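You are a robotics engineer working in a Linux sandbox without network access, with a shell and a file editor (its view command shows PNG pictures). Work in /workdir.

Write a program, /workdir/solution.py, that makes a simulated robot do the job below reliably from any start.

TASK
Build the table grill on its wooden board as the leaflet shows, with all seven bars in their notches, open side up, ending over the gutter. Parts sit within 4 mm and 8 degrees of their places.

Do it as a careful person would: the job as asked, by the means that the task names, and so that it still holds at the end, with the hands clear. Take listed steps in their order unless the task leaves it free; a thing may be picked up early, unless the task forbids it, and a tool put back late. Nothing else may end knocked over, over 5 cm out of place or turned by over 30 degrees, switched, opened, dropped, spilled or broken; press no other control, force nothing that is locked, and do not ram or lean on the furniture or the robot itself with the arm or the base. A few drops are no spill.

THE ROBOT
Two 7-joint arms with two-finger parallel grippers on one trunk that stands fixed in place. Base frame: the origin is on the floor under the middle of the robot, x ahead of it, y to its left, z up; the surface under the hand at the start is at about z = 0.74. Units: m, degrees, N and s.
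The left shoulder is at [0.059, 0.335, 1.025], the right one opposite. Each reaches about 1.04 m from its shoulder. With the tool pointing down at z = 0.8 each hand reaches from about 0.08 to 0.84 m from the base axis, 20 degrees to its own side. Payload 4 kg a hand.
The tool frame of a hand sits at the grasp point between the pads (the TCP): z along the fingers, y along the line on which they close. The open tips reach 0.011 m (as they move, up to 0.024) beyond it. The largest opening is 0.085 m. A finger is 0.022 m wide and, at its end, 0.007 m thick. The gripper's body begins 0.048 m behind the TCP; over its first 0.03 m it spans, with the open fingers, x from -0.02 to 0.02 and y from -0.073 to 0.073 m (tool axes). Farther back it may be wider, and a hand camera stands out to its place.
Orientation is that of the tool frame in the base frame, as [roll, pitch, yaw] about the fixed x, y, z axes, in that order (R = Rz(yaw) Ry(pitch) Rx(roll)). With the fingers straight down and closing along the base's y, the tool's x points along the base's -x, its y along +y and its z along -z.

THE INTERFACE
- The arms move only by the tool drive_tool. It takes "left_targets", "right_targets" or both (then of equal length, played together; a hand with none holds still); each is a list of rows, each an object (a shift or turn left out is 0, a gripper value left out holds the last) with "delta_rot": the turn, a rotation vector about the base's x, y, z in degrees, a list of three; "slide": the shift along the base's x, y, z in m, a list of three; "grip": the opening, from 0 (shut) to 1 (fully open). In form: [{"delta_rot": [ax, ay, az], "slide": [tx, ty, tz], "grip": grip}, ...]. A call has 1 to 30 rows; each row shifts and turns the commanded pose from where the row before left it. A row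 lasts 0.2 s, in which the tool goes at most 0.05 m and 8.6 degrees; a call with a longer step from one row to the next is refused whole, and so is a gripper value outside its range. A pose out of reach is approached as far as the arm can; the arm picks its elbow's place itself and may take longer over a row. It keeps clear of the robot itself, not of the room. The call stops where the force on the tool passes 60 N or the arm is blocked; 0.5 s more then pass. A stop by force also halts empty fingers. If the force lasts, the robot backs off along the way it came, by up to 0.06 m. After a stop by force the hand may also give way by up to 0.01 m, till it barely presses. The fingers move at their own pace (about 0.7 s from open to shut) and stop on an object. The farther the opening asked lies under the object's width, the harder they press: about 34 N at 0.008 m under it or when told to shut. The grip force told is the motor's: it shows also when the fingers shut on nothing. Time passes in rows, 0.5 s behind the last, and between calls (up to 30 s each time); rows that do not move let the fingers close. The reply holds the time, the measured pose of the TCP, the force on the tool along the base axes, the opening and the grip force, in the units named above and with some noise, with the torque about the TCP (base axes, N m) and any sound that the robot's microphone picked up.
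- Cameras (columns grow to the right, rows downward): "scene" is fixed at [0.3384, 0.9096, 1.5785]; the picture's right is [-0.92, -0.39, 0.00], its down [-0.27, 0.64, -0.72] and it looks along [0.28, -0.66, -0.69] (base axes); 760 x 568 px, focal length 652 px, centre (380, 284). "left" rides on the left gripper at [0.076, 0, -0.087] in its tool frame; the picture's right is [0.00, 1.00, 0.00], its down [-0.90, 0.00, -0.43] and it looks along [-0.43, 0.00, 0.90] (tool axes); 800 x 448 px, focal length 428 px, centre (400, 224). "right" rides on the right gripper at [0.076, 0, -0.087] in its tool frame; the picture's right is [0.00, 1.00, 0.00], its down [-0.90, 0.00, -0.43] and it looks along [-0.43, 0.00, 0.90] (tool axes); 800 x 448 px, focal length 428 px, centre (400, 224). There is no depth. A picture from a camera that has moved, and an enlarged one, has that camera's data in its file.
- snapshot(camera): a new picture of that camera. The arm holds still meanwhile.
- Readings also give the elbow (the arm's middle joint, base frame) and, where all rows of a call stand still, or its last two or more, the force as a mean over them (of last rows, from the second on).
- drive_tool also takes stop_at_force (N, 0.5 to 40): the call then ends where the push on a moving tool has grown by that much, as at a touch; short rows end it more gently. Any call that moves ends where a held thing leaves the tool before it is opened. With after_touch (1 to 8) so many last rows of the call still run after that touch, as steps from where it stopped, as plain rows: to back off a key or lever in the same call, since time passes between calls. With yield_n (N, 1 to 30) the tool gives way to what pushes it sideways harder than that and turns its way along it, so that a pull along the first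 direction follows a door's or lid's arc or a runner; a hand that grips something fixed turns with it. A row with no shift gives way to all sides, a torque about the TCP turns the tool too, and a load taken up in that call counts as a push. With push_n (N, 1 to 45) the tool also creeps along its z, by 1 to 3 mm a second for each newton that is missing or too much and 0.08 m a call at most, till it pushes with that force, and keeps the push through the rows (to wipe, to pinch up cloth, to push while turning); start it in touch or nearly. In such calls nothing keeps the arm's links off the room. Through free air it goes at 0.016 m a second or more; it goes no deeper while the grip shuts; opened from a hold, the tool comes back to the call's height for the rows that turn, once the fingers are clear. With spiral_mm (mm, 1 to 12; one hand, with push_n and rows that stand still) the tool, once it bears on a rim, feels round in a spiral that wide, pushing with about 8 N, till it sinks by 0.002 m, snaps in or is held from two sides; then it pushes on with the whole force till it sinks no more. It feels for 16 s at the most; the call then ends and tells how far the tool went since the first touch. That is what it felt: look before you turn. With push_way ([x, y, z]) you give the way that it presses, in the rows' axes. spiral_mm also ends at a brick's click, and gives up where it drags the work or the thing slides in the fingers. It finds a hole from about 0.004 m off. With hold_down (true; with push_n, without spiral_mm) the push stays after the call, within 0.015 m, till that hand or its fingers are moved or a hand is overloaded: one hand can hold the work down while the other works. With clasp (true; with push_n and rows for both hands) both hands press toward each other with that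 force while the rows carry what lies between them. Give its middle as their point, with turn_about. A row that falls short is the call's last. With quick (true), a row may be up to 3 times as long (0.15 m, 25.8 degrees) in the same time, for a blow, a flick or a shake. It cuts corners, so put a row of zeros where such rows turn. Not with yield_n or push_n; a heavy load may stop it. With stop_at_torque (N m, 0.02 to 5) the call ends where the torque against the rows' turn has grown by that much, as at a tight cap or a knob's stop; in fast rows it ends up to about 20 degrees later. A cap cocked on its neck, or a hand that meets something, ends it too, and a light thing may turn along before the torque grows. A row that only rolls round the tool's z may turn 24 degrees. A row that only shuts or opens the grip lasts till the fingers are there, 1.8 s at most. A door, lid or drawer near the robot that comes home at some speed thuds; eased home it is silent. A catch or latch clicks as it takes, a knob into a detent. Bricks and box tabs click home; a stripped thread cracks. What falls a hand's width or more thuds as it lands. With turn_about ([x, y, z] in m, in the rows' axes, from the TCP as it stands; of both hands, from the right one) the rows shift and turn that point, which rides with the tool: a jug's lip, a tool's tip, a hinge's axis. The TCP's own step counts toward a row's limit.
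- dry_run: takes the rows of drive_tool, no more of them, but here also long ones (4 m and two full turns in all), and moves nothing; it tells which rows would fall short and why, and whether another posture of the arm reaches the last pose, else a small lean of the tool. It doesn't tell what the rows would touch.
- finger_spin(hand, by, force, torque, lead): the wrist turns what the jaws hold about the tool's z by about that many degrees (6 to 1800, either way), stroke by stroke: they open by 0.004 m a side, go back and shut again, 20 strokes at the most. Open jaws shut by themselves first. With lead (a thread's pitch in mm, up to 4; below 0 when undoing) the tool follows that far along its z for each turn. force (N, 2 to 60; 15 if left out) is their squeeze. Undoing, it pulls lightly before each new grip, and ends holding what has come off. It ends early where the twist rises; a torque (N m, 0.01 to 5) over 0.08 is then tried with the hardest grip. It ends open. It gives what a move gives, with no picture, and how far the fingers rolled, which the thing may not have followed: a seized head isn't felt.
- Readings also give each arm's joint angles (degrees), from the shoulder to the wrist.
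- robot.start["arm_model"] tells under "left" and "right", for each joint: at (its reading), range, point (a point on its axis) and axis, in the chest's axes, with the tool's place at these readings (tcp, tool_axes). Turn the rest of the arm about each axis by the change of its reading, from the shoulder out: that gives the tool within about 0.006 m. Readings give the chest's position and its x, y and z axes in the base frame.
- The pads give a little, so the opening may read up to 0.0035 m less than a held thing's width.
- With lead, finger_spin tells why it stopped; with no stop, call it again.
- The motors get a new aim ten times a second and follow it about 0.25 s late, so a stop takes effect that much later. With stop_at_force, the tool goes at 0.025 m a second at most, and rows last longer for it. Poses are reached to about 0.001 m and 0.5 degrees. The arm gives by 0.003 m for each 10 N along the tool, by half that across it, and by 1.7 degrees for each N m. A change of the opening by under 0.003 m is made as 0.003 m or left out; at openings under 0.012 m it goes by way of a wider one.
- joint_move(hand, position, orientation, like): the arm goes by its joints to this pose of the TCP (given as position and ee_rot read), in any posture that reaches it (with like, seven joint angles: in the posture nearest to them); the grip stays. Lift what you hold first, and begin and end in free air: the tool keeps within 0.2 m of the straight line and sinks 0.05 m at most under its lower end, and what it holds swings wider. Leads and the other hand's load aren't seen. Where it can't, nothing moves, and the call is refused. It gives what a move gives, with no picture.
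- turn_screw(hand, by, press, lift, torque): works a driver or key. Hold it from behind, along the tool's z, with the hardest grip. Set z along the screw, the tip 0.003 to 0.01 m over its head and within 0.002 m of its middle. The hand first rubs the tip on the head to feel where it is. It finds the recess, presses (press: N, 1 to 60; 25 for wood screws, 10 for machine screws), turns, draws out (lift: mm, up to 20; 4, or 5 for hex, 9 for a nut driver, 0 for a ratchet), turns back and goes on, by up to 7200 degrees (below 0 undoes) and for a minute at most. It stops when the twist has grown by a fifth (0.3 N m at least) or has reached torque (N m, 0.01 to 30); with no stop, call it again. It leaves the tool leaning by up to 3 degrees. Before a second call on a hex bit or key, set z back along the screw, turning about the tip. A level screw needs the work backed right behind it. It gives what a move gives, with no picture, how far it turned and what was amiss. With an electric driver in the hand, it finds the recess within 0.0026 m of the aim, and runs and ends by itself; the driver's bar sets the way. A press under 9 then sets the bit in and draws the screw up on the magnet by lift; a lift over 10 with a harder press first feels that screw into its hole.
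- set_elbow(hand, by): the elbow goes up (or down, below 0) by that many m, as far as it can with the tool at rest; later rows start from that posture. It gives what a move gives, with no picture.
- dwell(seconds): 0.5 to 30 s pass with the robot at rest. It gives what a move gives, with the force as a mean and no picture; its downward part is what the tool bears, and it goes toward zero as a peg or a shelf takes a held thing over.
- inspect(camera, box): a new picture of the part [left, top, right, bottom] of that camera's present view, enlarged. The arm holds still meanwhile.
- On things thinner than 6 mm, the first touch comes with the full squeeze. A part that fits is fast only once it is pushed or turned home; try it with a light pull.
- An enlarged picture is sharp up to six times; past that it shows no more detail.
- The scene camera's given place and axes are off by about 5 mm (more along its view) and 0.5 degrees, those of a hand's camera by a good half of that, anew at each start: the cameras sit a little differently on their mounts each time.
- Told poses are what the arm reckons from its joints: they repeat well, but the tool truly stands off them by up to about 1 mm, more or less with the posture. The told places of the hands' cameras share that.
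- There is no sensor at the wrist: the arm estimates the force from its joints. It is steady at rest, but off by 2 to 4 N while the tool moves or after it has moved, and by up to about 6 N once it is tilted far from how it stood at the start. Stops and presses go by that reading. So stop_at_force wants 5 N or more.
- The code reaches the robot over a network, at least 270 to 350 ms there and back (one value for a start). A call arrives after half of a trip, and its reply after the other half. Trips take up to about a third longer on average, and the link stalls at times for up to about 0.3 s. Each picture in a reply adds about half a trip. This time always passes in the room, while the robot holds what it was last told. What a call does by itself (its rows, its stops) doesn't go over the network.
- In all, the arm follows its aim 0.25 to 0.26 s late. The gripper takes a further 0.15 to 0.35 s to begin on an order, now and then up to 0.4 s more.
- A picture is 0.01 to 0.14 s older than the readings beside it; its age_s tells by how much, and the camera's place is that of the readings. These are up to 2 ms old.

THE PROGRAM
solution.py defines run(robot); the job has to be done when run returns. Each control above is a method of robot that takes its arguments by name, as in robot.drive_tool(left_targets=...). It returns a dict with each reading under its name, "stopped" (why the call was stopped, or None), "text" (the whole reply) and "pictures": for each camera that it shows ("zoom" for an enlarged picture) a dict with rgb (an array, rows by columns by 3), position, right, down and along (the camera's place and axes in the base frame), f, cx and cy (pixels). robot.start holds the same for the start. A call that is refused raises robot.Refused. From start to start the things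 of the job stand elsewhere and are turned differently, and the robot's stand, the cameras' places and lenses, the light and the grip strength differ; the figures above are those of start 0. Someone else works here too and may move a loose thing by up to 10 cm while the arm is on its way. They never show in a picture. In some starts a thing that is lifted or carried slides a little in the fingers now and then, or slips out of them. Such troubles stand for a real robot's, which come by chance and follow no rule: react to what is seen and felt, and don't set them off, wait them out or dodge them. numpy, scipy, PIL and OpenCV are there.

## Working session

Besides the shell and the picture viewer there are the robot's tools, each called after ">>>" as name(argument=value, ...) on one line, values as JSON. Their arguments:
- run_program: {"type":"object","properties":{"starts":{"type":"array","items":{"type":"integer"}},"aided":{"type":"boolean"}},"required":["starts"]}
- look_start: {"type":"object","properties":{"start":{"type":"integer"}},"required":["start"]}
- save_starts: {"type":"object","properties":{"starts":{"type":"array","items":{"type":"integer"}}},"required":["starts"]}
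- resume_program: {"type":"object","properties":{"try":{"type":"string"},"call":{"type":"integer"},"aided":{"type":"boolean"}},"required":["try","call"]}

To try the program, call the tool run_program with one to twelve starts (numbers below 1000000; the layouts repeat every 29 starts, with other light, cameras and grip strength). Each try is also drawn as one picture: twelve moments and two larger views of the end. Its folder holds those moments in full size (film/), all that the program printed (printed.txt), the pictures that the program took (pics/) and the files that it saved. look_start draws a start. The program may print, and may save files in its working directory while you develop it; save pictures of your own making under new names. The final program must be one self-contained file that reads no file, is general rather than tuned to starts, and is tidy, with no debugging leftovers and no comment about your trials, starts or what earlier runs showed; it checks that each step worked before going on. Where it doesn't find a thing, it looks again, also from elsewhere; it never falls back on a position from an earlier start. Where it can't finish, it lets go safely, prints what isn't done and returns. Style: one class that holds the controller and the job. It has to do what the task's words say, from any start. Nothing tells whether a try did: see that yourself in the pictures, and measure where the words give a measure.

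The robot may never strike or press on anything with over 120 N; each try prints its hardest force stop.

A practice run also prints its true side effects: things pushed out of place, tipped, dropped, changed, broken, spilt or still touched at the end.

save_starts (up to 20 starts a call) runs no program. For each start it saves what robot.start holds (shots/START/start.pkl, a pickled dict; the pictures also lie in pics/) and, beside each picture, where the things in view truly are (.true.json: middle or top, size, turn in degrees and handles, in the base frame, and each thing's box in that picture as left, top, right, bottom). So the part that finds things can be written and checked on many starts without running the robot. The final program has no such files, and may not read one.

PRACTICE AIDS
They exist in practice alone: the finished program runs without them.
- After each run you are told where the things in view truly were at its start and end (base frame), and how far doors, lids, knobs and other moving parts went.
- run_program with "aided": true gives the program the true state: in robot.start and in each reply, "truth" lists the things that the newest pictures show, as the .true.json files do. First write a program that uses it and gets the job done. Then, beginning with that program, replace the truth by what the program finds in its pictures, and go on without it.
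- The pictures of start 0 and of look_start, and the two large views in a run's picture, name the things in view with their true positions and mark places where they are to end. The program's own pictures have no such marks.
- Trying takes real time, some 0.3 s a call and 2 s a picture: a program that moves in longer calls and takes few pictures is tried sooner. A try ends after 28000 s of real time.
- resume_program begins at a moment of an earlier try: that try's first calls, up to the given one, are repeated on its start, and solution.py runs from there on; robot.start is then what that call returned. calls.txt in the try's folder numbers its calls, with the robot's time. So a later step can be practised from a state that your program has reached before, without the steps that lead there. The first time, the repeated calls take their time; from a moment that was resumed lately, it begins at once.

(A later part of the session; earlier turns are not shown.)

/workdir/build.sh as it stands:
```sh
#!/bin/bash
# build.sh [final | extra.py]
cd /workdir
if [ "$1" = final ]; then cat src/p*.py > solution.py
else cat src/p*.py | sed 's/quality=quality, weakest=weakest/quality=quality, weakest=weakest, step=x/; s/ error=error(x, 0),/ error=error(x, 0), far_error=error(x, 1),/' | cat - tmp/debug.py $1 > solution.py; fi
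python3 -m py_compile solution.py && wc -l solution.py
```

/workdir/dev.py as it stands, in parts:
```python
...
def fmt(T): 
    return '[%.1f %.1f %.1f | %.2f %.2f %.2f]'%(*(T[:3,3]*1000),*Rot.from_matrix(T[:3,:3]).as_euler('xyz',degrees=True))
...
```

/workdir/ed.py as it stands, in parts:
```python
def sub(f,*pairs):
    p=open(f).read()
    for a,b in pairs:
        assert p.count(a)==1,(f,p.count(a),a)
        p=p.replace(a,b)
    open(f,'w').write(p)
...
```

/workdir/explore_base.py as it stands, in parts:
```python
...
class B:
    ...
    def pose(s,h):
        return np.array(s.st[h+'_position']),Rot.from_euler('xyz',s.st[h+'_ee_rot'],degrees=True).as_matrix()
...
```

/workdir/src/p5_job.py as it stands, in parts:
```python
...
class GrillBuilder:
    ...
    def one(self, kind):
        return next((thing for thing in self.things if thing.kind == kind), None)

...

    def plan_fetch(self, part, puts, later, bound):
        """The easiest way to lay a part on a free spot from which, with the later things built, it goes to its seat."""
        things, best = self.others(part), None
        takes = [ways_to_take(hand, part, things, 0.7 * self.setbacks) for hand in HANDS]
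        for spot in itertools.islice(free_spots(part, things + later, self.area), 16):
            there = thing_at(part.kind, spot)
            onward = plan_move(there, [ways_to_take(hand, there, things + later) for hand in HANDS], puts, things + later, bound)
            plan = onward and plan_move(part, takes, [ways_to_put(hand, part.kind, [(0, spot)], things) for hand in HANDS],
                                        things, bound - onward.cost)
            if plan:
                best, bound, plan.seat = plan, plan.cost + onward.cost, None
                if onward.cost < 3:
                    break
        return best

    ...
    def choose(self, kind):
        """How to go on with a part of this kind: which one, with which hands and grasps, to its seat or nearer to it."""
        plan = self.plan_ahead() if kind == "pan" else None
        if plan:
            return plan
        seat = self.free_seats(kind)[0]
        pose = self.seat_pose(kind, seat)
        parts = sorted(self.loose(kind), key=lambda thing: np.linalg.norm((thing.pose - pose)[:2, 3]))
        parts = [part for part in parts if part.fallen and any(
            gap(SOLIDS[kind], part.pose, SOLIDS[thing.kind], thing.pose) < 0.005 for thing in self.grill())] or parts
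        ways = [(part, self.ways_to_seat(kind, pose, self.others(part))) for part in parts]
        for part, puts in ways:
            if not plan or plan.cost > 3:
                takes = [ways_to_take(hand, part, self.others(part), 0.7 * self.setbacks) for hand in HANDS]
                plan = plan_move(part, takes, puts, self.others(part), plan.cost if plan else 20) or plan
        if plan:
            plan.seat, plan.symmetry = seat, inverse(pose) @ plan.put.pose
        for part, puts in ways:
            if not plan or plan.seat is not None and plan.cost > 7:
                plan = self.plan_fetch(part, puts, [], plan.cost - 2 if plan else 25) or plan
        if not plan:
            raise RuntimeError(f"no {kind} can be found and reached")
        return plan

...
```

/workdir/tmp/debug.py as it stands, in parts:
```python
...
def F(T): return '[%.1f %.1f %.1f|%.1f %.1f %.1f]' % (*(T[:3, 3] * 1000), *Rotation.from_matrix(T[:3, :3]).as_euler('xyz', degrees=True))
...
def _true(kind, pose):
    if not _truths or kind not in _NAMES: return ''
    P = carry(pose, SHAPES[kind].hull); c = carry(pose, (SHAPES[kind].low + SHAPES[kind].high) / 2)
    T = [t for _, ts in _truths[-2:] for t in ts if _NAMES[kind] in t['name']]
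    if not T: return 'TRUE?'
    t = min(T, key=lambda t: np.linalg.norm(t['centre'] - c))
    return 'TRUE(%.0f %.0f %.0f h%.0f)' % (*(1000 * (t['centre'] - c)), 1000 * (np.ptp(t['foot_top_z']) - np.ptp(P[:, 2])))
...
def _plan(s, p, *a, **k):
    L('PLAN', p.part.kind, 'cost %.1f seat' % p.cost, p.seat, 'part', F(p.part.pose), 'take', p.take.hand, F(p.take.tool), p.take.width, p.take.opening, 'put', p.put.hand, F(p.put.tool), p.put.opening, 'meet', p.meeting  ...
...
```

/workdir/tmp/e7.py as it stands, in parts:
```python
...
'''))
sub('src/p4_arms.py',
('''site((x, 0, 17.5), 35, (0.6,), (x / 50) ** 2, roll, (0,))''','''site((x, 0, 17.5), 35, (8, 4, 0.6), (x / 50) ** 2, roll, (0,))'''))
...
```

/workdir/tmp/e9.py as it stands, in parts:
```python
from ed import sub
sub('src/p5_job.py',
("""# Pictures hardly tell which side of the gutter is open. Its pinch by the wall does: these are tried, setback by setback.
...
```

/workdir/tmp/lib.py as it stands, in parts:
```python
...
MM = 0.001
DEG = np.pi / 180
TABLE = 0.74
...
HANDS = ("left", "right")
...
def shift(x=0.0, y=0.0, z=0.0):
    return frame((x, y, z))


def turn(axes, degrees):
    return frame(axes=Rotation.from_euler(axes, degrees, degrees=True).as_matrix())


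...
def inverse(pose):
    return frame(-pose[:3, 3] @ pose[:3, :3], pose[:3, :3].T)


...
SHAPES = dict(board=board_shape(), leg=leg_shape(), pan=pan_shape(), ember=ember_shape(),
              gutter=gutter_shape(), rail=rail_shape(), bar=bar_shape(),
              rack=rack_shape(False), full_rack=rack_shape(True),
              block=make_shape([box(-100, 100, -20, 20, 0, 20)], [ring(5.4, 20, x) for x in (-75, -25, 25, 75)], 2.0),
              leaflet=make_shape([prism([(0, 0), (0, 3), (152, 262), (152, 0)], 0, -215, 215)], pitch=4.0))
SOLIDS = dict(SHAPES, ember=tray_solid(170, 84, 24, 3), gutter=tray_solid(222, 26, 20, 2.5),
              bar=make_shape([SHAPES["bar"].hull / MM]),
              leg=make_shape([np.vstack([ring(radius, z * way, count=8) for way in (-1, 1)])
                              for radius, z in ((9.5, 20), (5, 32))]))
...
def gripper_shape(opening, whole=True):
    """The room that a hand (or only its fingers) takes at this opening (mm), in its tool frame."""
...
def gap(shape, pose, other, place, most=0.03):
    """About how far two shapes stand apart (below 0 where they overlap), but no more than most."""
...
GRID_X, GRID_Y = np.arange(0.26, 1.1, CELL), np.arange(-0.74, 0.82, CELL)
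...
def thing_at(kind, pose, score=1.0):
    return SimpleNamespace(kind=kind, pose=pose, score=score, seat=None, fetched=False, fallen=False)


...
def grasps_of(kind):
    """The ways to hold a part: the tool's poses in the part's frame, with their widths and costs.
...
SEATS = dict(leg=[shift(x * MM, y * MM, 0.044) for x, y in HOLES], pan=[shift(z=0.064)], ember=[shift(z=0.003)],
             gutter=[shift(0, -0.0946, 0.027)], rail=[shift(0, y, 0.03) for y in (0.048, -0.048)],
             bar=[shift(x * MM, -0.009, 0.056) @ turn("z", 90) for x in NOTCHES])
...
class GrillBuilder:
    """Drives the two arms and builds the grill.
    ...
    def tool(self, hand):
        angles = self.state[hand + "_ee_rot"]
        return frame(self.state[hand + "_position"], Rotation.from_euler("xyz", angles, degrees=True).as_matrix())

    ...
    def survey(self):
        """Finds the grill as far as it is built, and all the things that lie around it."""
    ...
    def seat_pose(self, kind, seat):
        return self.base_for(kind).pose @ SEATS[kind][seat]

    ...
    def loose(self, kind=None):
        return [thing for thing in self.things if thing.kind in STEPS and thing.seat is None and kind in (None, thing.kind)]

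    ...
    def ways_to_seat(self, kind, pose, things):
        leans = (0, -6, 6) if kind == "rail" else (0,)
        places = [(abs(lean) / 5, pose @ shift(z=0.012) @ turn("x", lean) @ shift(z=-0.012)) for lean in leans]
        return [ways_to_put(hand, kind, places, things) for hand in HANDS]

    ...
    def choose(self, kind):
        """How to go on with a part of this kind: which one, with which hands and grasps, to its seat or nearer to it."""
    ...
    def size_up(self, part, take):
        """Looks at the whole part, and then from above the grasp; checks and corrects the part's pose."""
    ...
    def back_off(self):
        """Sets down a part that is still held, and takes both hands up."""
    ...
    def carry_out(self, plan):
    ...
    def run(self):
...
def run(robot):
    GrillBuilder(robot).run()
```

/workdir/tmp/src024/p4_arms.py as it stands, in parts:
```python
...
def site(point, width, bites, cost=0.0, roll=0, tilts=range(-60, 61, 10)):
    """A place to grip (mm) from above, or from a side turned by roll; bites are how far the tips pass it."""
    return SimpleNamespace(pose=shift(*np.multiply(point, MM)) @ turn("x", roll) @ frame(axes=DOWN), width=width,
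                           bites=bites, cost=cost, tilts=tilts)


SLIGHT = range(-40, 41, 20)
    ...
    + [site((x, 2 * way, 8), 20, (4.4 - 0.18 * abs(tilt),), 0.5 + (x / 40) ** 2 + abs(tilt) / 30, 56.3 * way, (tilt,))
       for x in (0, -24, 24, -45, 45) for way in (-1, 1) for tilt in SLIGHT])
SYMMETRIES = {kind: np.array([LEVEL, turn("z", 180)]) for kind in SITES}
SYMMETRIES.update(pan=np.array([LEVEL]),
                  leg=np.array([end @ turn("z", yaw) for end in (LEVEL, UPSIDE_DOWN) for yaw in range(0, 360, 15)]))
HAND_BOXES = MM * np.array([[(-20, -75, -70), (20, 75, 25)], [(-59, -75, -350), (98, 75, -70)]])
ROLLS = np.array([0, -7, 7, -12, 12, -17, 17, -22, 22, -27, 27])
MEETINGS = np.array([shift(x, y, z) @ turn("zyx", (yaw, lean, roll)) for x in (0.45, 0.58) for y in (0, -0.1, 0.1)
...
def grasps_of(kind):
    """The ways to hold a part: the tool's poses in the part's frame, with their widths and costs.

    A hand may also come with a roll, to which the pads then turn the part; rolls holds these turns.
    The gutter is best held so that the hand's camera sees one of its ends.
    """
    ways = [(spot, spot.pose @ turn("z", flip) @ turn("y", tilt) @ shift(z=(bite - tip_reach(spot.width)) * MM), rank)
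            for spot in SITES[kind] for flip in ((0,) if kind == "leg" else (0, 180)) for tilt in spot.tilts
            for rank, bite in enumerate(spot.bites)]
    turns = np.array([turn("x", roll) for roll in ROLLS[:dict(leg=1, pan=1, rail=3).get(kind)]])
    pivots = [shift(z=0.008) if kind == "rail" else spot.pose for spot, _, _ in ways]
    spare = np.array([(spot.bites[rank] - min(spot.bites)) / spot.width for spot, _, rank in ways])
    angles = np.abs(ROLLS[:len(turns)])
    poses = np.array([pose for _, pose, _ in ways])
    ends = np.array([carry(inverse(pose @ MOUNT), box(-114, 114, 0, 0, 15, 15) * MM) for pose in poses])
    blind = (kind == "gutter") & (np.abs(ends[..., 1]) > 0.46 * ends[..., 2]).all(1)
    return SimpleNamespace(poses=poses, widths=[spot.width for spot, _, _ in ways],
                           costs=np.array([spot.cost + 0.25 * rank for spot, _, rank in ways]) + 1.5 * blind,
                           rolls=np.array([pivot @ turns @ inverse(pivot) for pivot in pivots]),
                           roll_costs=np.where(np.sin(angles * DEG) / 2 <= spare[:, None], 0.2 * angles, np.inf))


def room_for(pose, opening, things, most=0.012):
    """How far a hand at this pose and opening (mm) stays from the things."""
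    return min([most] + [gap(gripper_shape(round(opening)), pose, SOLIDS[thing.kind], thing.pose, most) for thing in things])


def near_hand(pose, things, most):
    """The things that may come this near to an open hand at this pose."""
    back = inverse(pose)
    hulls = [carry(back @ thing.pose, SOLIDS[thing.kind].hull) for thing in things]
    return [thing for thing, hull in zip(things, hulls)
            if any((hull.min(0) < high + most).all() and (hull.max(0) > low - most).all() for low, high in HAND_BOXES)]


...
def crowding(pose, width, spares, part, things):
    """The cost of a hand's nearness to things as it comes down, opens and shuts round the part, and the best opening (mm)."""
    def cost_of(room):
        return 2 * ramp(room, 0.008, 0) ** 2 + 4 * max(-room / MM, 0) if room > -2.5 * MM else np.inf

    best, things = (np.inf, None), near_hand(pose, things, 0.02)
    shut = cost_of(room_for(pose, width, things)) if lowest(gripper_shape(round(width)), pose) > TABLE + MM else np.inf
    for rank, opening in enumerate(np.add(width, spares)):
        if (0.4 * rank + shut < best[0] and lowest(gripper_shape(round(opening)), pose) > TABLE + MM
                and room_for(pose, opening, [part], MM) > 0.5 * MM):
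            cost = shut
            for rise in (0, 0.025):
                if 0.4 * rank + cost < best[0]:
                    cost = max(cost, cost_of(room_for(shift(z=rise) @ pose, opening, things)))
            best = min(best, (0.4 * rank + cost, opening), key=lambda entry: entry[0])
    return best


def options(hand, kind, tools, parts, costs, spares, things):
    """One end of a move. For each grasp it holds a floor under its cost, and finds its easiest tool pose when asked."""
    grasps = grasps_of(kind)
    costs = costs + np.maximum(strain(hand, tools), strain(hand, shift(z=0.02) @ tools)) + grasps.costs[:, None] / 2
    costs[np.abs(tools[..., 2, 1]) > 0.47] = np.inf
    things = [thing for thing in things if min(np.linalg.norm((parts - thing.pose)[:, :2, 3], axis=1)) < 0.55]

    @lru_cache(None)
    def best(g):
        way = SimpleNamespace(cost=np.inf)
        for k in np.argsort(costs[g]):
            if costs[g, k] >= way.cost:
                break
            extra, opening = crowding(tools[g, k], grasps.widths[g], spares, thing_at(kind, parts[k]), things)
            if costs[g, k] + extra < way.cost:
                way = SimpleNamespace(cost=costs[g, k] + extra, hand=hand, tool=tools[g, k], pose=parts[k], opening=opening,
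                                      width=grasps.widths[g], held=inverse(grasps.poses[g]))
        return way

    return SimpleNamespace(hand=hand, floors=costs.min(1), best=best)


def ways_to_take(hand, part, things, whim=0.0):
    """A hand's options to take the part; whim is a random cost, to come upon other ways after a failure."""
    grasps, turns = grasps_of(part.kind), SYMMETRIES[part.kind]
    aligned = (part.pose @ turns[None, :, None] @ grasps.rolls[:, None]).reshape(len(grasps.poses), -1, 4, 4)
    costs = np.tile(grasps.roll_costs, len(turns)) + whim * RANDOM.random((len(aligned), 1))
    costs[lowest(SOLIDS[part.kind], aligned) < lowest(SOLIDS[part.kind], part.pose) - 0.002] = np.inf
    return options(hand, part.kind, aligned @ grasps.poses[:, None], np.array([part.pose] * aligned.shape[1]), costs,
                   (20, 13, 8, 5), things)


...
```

View /workdir/runs/025_start23/film.png

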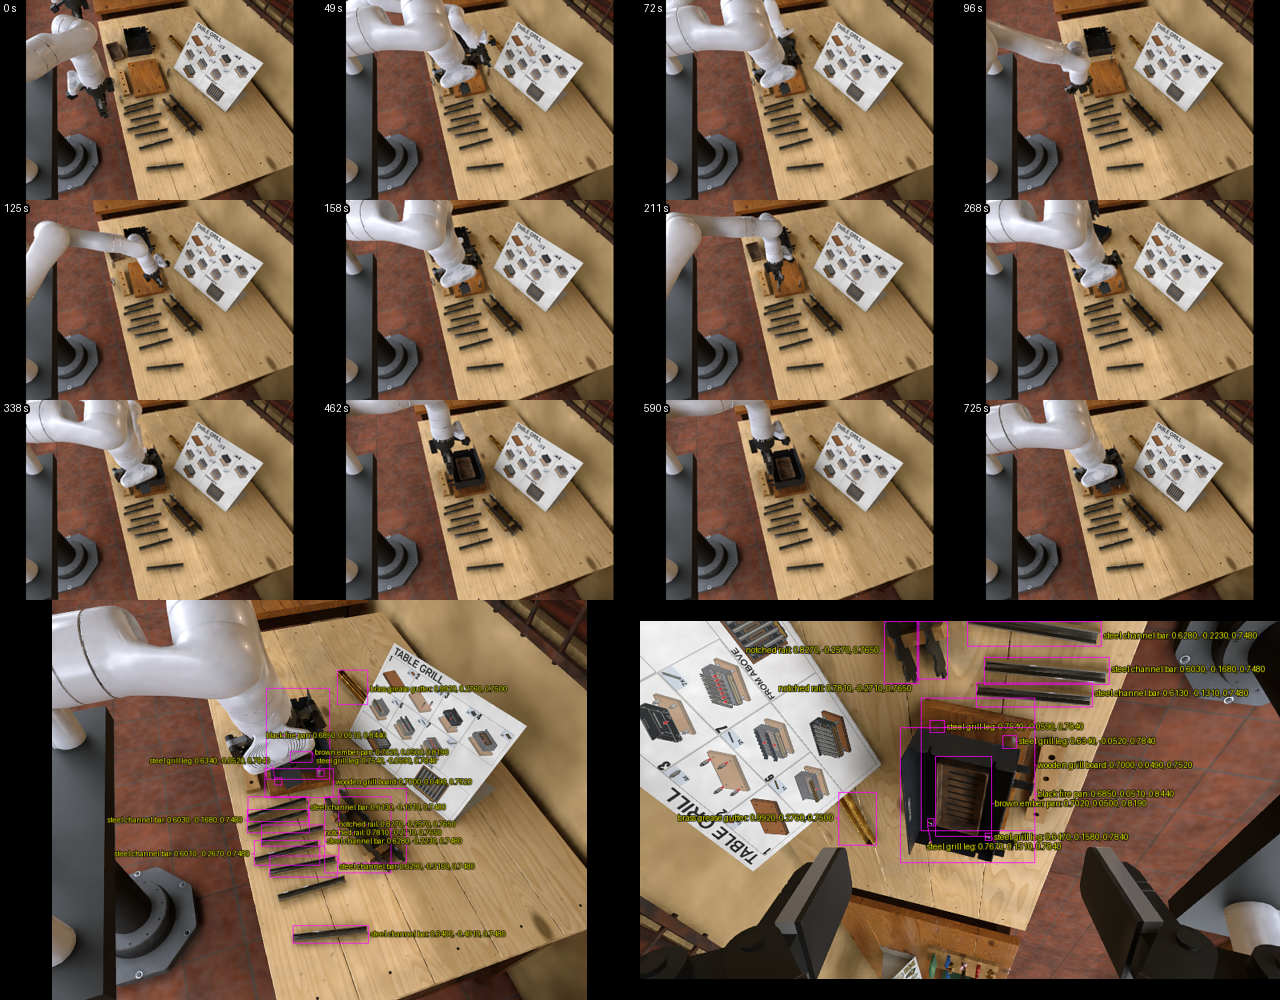

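View /workdir/tmp/m1.png

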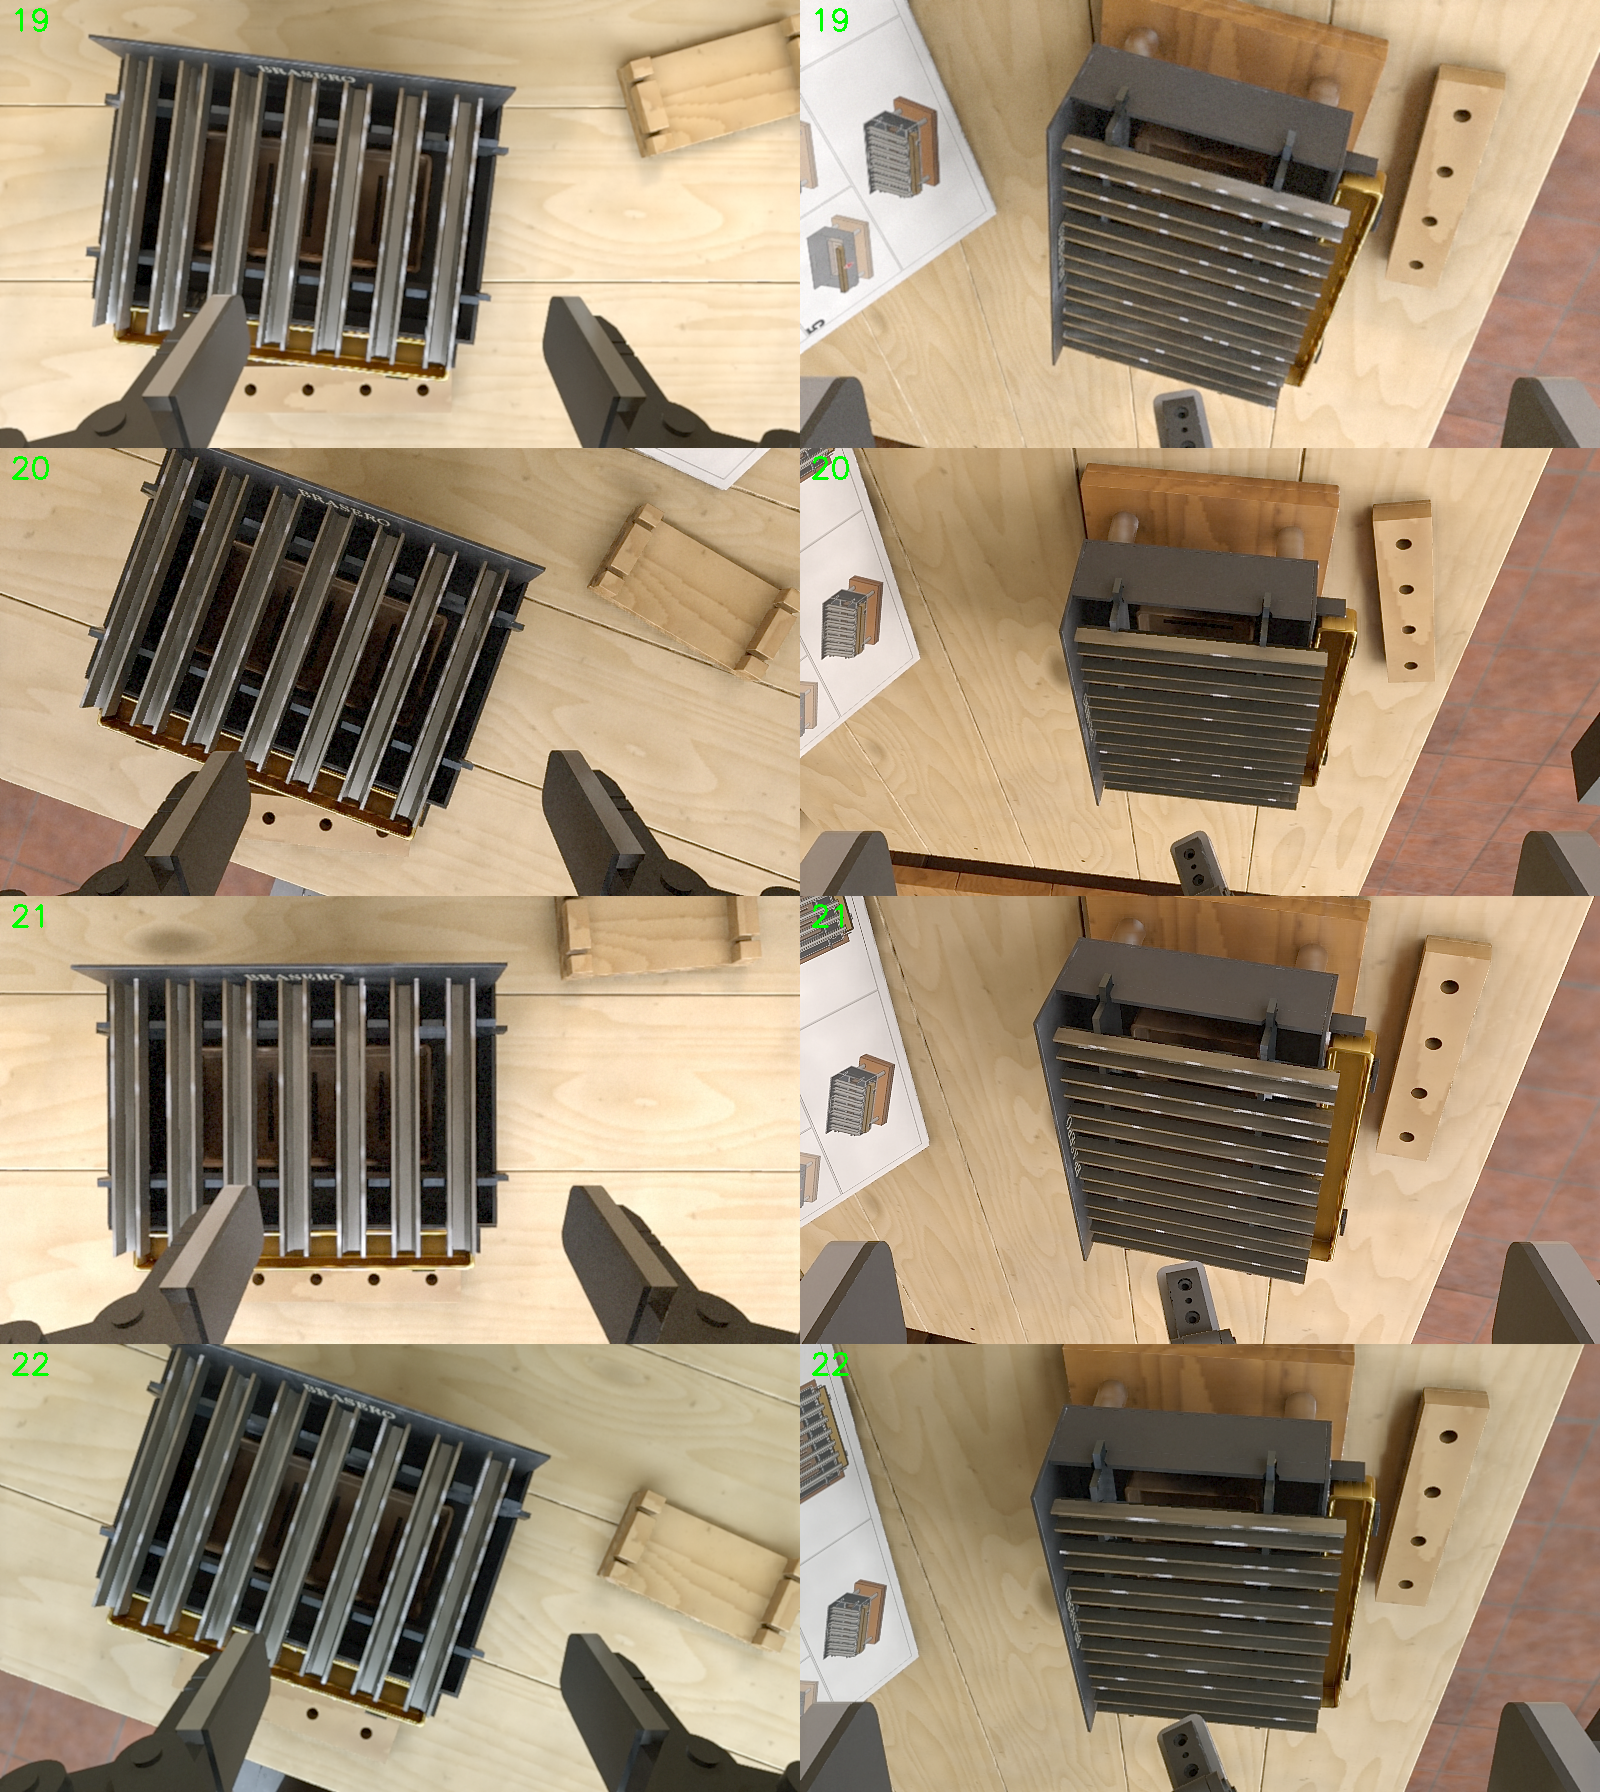

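```bash
cd /workdir; cat > tmp/t51.py <<'E'
from dev import *
def scene(gutter=(0.992,0.276,100),bar=None):
    b=GrillBuilder(SimpleNamespace(start={}))
    P=lambda x,y,yaw,z=TABLE: shift(x,y,z)@turn('z',yaw)
    board=thing_at('board',P(.7,.049,-94)); b.things=[board]
    def seat(kind,k):
        t=thing_at(kind,b.seat_pose(kind,k)); t.seat=k; b.things.append(t)
    for k in range(4): seat('leg',k)
    seat('pan',0); seat('ember',0)
    rack=thing_at('rack',P(.804,-.264,-72)); b.things+=[rack,thing_at('block',P(.52,.05,-94)),thing_at('leaflet',P(1.04,-.02,-92))]
    if bar is None:
        b.things+=[thing_at('gutter',P(*gutter))]+[thing_at('rail',rack.pose@shift(0,y,.008)) for y in(.024,-.024)]
        b.things+=[thing_at('bar',P(x,y,yaw+90)) for x,y,yaw in((.613,-.131,-87),(.603,-.168,-88),(.628,-.223,-93),(.601,-.267,-91),(.629,-.316,-95),(.64,-.491,-101))]
    else:
        seat('gutter',0); seat('rail',0); seat('rail',1)
        for k in range(6): seat('bar',k)
        b.things.append(thing_at('bar',P(*bar)))
    b.area=(GRID_X[:,None]>.48)&(GRID_X[:,None]<1.05)&(np.abs(GRID_Y)<.7)
    return b
def show(b,kind):
    t=time.time()
    try:
        p=b.choose(kind); print('cost %.1f seat'%p.cost,p.seat,p.take.hand,fmt(p.take.tool),'w',p.take.width,p.take.opening,'roll %.0f'%np.degrees(np.arcsin(p.take.tool[2,1])),'put',p.put.hand,fmt(p.put.pose),'%.1fs'%(time.time()-t))
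    except RuntimeError as e: print(e,'%.1fs'%(time.time()-t))
if __name__=='__main__':
    for g in ((.992,.276,100),(.96,.276,90),(.93,.3,90),(.9,.3,90),(1.01,.33,90),(.95,.3,60)):
        print('gutter',g,end=' '); show(scene(g),'gutter')
    for g in ((.9,-.45,80),(.93,-.45,80),(.96,-.45,85),(.98,-.45,85),(.96,-.45,45)):
        print('bar',g,end=' '); show(scene(bar=g),'bar')
E
./py tmp/t51.py
```

```text
gutter (0.992, 0.276, 100) no gutter can be found and reached 4.4s
gutter (0.96, 0.276, 90) no gutter can be found and reached 4.2s
gutter (0.93, 0.3, 90) cost 8.1 seat 0 left [909.9 250.0 771.3 | -153.00 0.00 -90.00] w 2.5 22.5 roll -27 put left [605.6 55.6 831.0 | 0.00 0.00 -94.00] 4.3s
gutter (0.9, 0.3, 90) cost 7.3 seat 0 left [881.4 350.0 772.0 | 158.00 0.00 90.00] w 2.5 22.5 roll 22 put left [605.6 55.6 831.0 | 0.00 0.00 86.00] 4.3s
gutter (1.01, 0.33, 90) no gutter can be found and reached 4.2s
gutter (0.95, 0.3, 60) cost 8.1 seat 0 left [913.1 272.5 771.0 | -156.73 18.49 -112.24] w 2.5 10.5 roll -22 put left [605.6 55.6 831.0 | 0.00 0.00 86.00] 4.5s
bar (0.9, -0.45, 80) no bar can be found and reached 10.1s
bar (0.93, -0.45, 80) no bar can be found and reached 4.4s
bar (0.96, -0.45, 85) no bar can be found and reached 4.3s
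bar (0.98, -0.45, 85) no bar can be found and reached 4.2s
bar (0.96, -0.45, 45) no bar can be found and reached 11.5s
```

```bash
cd /workdir; cat > tmp/e11.py <<'E'
from ed import sub
sub('src/p4_arms.py',
("""       for x in (0, -24, 24, -45, 45) for way in (-1, 1) for tilt in SLIGHT])
""","""       for x in (0, -24, 24, -45, 45) for way in (-1, 1) for tilt in SLIGHT]
    + [site((x, y, 13.5), 2, (2.5,), 6 + (x / 40) ** 2, tilts=(-20, 0, 20)) for x in (0, -30, 30) for y in (-7, 7)])
"""),
("ROLLS = np.array([0, -7, 7, -12, 12, -17, 17, -22, 22, -27, 27])","ROLLS = np.array([0, -7, 7, -12, 12, -17, 17, -22, 22, -27, 27, -35, 35, -42, 42, -48, 48])\nEASY_ROLL, STEEP_ROLL = 28, 49"),
("""    A hand may also come with a roll, to which the pads then turn the part; rolls holds these turns.
""","""    A hand may also come with a roll, to which the pads then turn the part; rolls holds these turns.
    Only a thin wall can be pinched with a steep one.
"""),
("""    angles = np.abs(ROLLS[:len(turns)])
""","""    angles = np.abs(ROLLS[:len(turns)])
    thin = np.array([spot.width <= 3 for spot, _, _ in ways])
    possible = np.where(angles > EASY_ROLL, thin[:, None], np.sin(angles * DEG) / 2 <= spare[:, None])
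"""),
("np.where(np.sin(angles * DEG) / 2 <= spare[:, None], 0.2 * angles, np.inf))","np.where(possible, 0.2 * angles, np.inf))"),
("def options(hand, kind, tools, parts, costs, spares, things):","def options(hand, kind, tools, parts, costs, spares, things, most_roll=EASY_ROLL):"),
("costs[np.abs(tools[..., 2, 1]) > 0.47] = np.inf","costs[np.abs(tools[..., 2, 1]) > np.sin(most_roll * DEG)] = np.inf"),
("def ways_to_take(hand, part, things, whim=0.0):","def ways_to_take(hand, part, things, whim=0.0, most_roll=EASY_ROLL):"),
("(20, 13, 8, 5), things)","(20, 13, 8, 5), things, most_roll)"))
sub('src/p5_job.py',
("def plan_fetch(self, part, puts, later, bound):","def plan_fetch(self, part, puts, later, bound, most_roll=EASY_ROLL):"),
("takes = [ways_to_take(hand, part, things, 0.7 * self.setbacks) for hand in HANDS]\n        for spot","takes = [ways_to_take(hand, part, things, 0.7 * self.setbacks, most_roll) for hand in HANDS]\n        for spot"),
("""plan.cost - 2 if plan else 25) or plan
""","""plan.cost - 2 if plan else 25) or plan
        for part, puts in ways:
            plan = plan or self.plan_fetch(part, puts, [], 40, STEEP_ROLL)
"""))
E
PYTHONPATH=. python3 tmp/e11.py; ./py tmp/t51.py
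```

```text
gutter (0.992, 0.276, 100) cost 10.3 seat None left [959.2 324.8 772.2 | 144.59 8.18 94.22] w 2.5 15.5 roll 35 put left [630.0 280.0 740.0 | 0.00 0.00 -150.00] 5.4s
gutter (0.96, 0.276, 90) cost 9.2 seat None left [936.0 326.0 772.5 | 145.00 0.00 90.00] w 2.5 22.5 roll 35 put left [630.0 280.0 740.0 | 0.00 0.00 30.00] 5.2s
gutter (0.93, 0.3, 90) cost 8.1 seat 0 left [909.9 250.0 771.3 | -153.00 0.00 -90.00] w 2.5 22.5 roll -27 put left [605.6 55.6 831.0 | 0.00 0.00 -94.00] 4.6s
gutter (0.9, 0.3, 90) cost 7.3 seat 0 left [881.4 350.0 772.0 | 158.00 0.00 90.00] w 2.5 22.5 roll 22 put left [605.6 55.6 831.0 | 0.00 0.00 86.00] 4.4s
gutter (1.01, 0.33, 90) cost 11.7 seat None left [984.0 280.0 770.8 | -138.00 -0.00 -90.00] w 2.5 15.5 roll -42 put left [640.0 330.0 740.0 | 0.00 0.00 0.00] 4.9s
gutter (0.95, 0.3, 60) cost 8.1 seat 0 left [913.1 272.5 771.0 | -156.73 18.49 -112.24] w 2.5 10.5 roll -22 put left [605.6 55.6 831.0 | 0.00 0.00 86.00] 4.6s
bar (0.9, -0.45, 80) no bar can be found and reached 16.8s
bar (0.93, -0.45, 80) no bar can be found and reached 9.5s
bar (0.96, -0.45, 85) no bar can be found and reached 9.4s
bar (0.98, -0.45, 85) no bar can be found and reached 9.4s
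bar (0.96, -0.45, 45) no bar can be found and reached 17.6s
```

```bash
cd /workdir; cat > tmp/e12.py <<'E'
from ed import sub
sub('src/p4_arms.py',
("site((x, y, 13.5), 2, (2.5,), 6","site((x, y, 14.5), 2, (3,), 6"),
("""    best, things = (np.inf, None), near_hand(pose, things, 0.02)
""","""    best, things = (np.inf, None), near_hand(pose, things, 0.02)
    own = (SHAPES if part.kind == "bar" else SOLIDS)[part.kind]
"""),
("and room_for(pose, opening, [part], MM) > 0.5 * MM):","and gap(gripper_shape(round(opening)), pose, own, part.pose, MM) > 0.5 * MM):"))
E
PYTHONPATH=. python3 tmp/e12.py; ./py tmp/t51.py | grep ^bar; cat tmp/drops2.py
```

```text
bar (0.9, -0.45, 80) cost 14.0 seat None right [881.1 -446.7 772.0 | 145.00 0.00 80.00] w 2 22 roll 35 put right [620.0 -450.0 740.0 | 0.00 0.00 180.00] 11.5s
bar (0.93, -0.45, 80) cost 13.8 seat None right [911.1 -446.7 772.0 | 145.00 0.00 80.00] w 2 22 roll 35 put right [620.0 -450.0 740.0 | 0.00 0.00 180.00] 5.3s
bar (0.96, -0.45, 85) cost 14.3 seat None right [940.9 -448.3 772.0 | 145.00 0.00 85.00] w 2 22 roll 35 put right [620.0 -450.0 740.0 | 0.00 0.00 180.00] 5.3s
bar (0.98, -0.45, 85) cost 16.1 seat None right [958.8 -448.1 770.3 | 138.00 0.00 85.00] w 2 15 roll 42 put right [620.0 -450.0 740.0 | 0.00 0.00 180.00] 5.4s
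bar (0.96, -0.45, 45) cost 17.1 seat None right [923.8 -456.2 770.3 | 138.00 0.00 45.00] w 2 15 roll 42 put right [620.0 -450.0 740.0 | 0.00 0.00 180.00] 13.0s
import os; _rng = np.random.default_rng(int(time.time() * 1000) % 100000 + os.getpid())
_done = set(); _choose = GrillBuilder.choose
def _to(b, part, roll):
    things = b.others(part); there = thing_at(part.kind, shift(*part.pose[:2, 3]) @ resting(part.kind, turn('x', roll)))
    takes = [ways_to_take(h, part, things) for h in HANDS]; best = None
    for spot in itertools.islice(free_spots(there, things, b.area), 6):
        best = plan_move(part, takes, [ways_to_put(h, part.kind, [(0, spot)], things) for h in HANDS], things, best.cost if best else 20) or best
    if not best: return print('no flip plan')
    best.seat = None; b.cpu = 0; _plan(b, best); b.carry_out(best); part.fallen = True; L('TEST FLIP', roll); print('%.0f' % b.state['clock'], 'FLIP', roll); raise Trouble('test')
def _choose2(b, kind):
    if kind == 'gutter' and kind not in _done:
        _done.add(kind); _to(b, b.one('gutter'), _rng.choice([90, -90, 90, -90, 180]))
    if kind == 'bar' and _rng.random() < 2: raise SystemExit
    return _choose(b, kind)
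_place = GrillBuilder.place
def _place2(b, plan):
    key = (plan.part.kind, plan.seat)
    if key[0] == 'rail' and key not in _done:
        _done.add(key); h = b.hold.hand; things = b.others(plan.part)
        if key[1] == 0:
            b.hold.width = 4; spot = b.spot_for(b.hold); b.bring(shift(z=.04) @ spot @ turn('x', _rng.choice([-15, 15])))
        else:
            b.move(h, within_reach(h, shift(*_rng.normal(size=2) * .03, _rng.random() * .04 + .02) @ b.tool(h)))
        L('TEST DROP rail', F(b.tool(h) @ b.hold.held)); print('%.0f' % b.state['clock'], 'DROP rail'); b.grip(h, 9); b.grip(h, 18); b.grip(h, 0)
    return _place(b, plan)
GrillBuilder.place = _place2; GrillBuilder.choose = _choose2
def TEST(b):
    with suppress(SystemExit): b.run()
```

```bash
cd /workdir; cat > tmp/steep.py <<'E'
_ways = ways_to_take; _force = [None]
def ways_to_take(hand, part, things, whim=0.0, most_roll=EASY_ROLL):
    if most_roll == EASY_ROLL or _force[0] is None: return _ways(hand, part, things, whim, most_roll)
    g = grasps_of(part.kind); keep = g.roll_costs
    g.roll_costs = np.where(np.abs(ROLLS) == _force[0], keep, np.inf)
    try: return _ways(hand, part, things, whim, most_roll)
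    finally: g.roll_costs = keep
def TEST(b):
    b.survey()
    if b.one('gutter').pose[0, 3] > 0.93:
        b.survey = lambda first=[1], s=b.survey: first.pop() if first else s()
        return b.run()
    pan = b.seat_pose('pan', 0); bars = sorted(b.loose('bar'), key=lambda t: t.pose[1, 3])
    for kind, angle in (('bar', 35), ('bar', 42), ('bar', 48), ('gutter', 35), ('gutter', 42), ('gutter', 48)):
        _force[0] = angle
        for part in sorted(b.loose(kind), key=lambda t: (t.fetched, t.pose[1, 3])):
            plan = b.plan_fetch(part, b.ways_to_seat(kind, pan @ SEATS[kind][0], []), [], 40, STEEP_ROLL)
            if plan: break
        if not plan: print(kind, angle, 'no plan'); continue
        b.cpu = 0; _plan(b, plan); part.fetched = True
        try:
            b.carry_out(plan); b.size_up(part, plan.put)
            print(kind, angle, 'ok', F(inverse(plan.put.pose) @ part.pose), _true(kind, part.pose))
        except Trouble as e:
            print(kind, angle, 'FAILED', e); b.back_off(); b.survey()
E
./build.sh tmp/steep.py
```

```text
1967 solution.py
```

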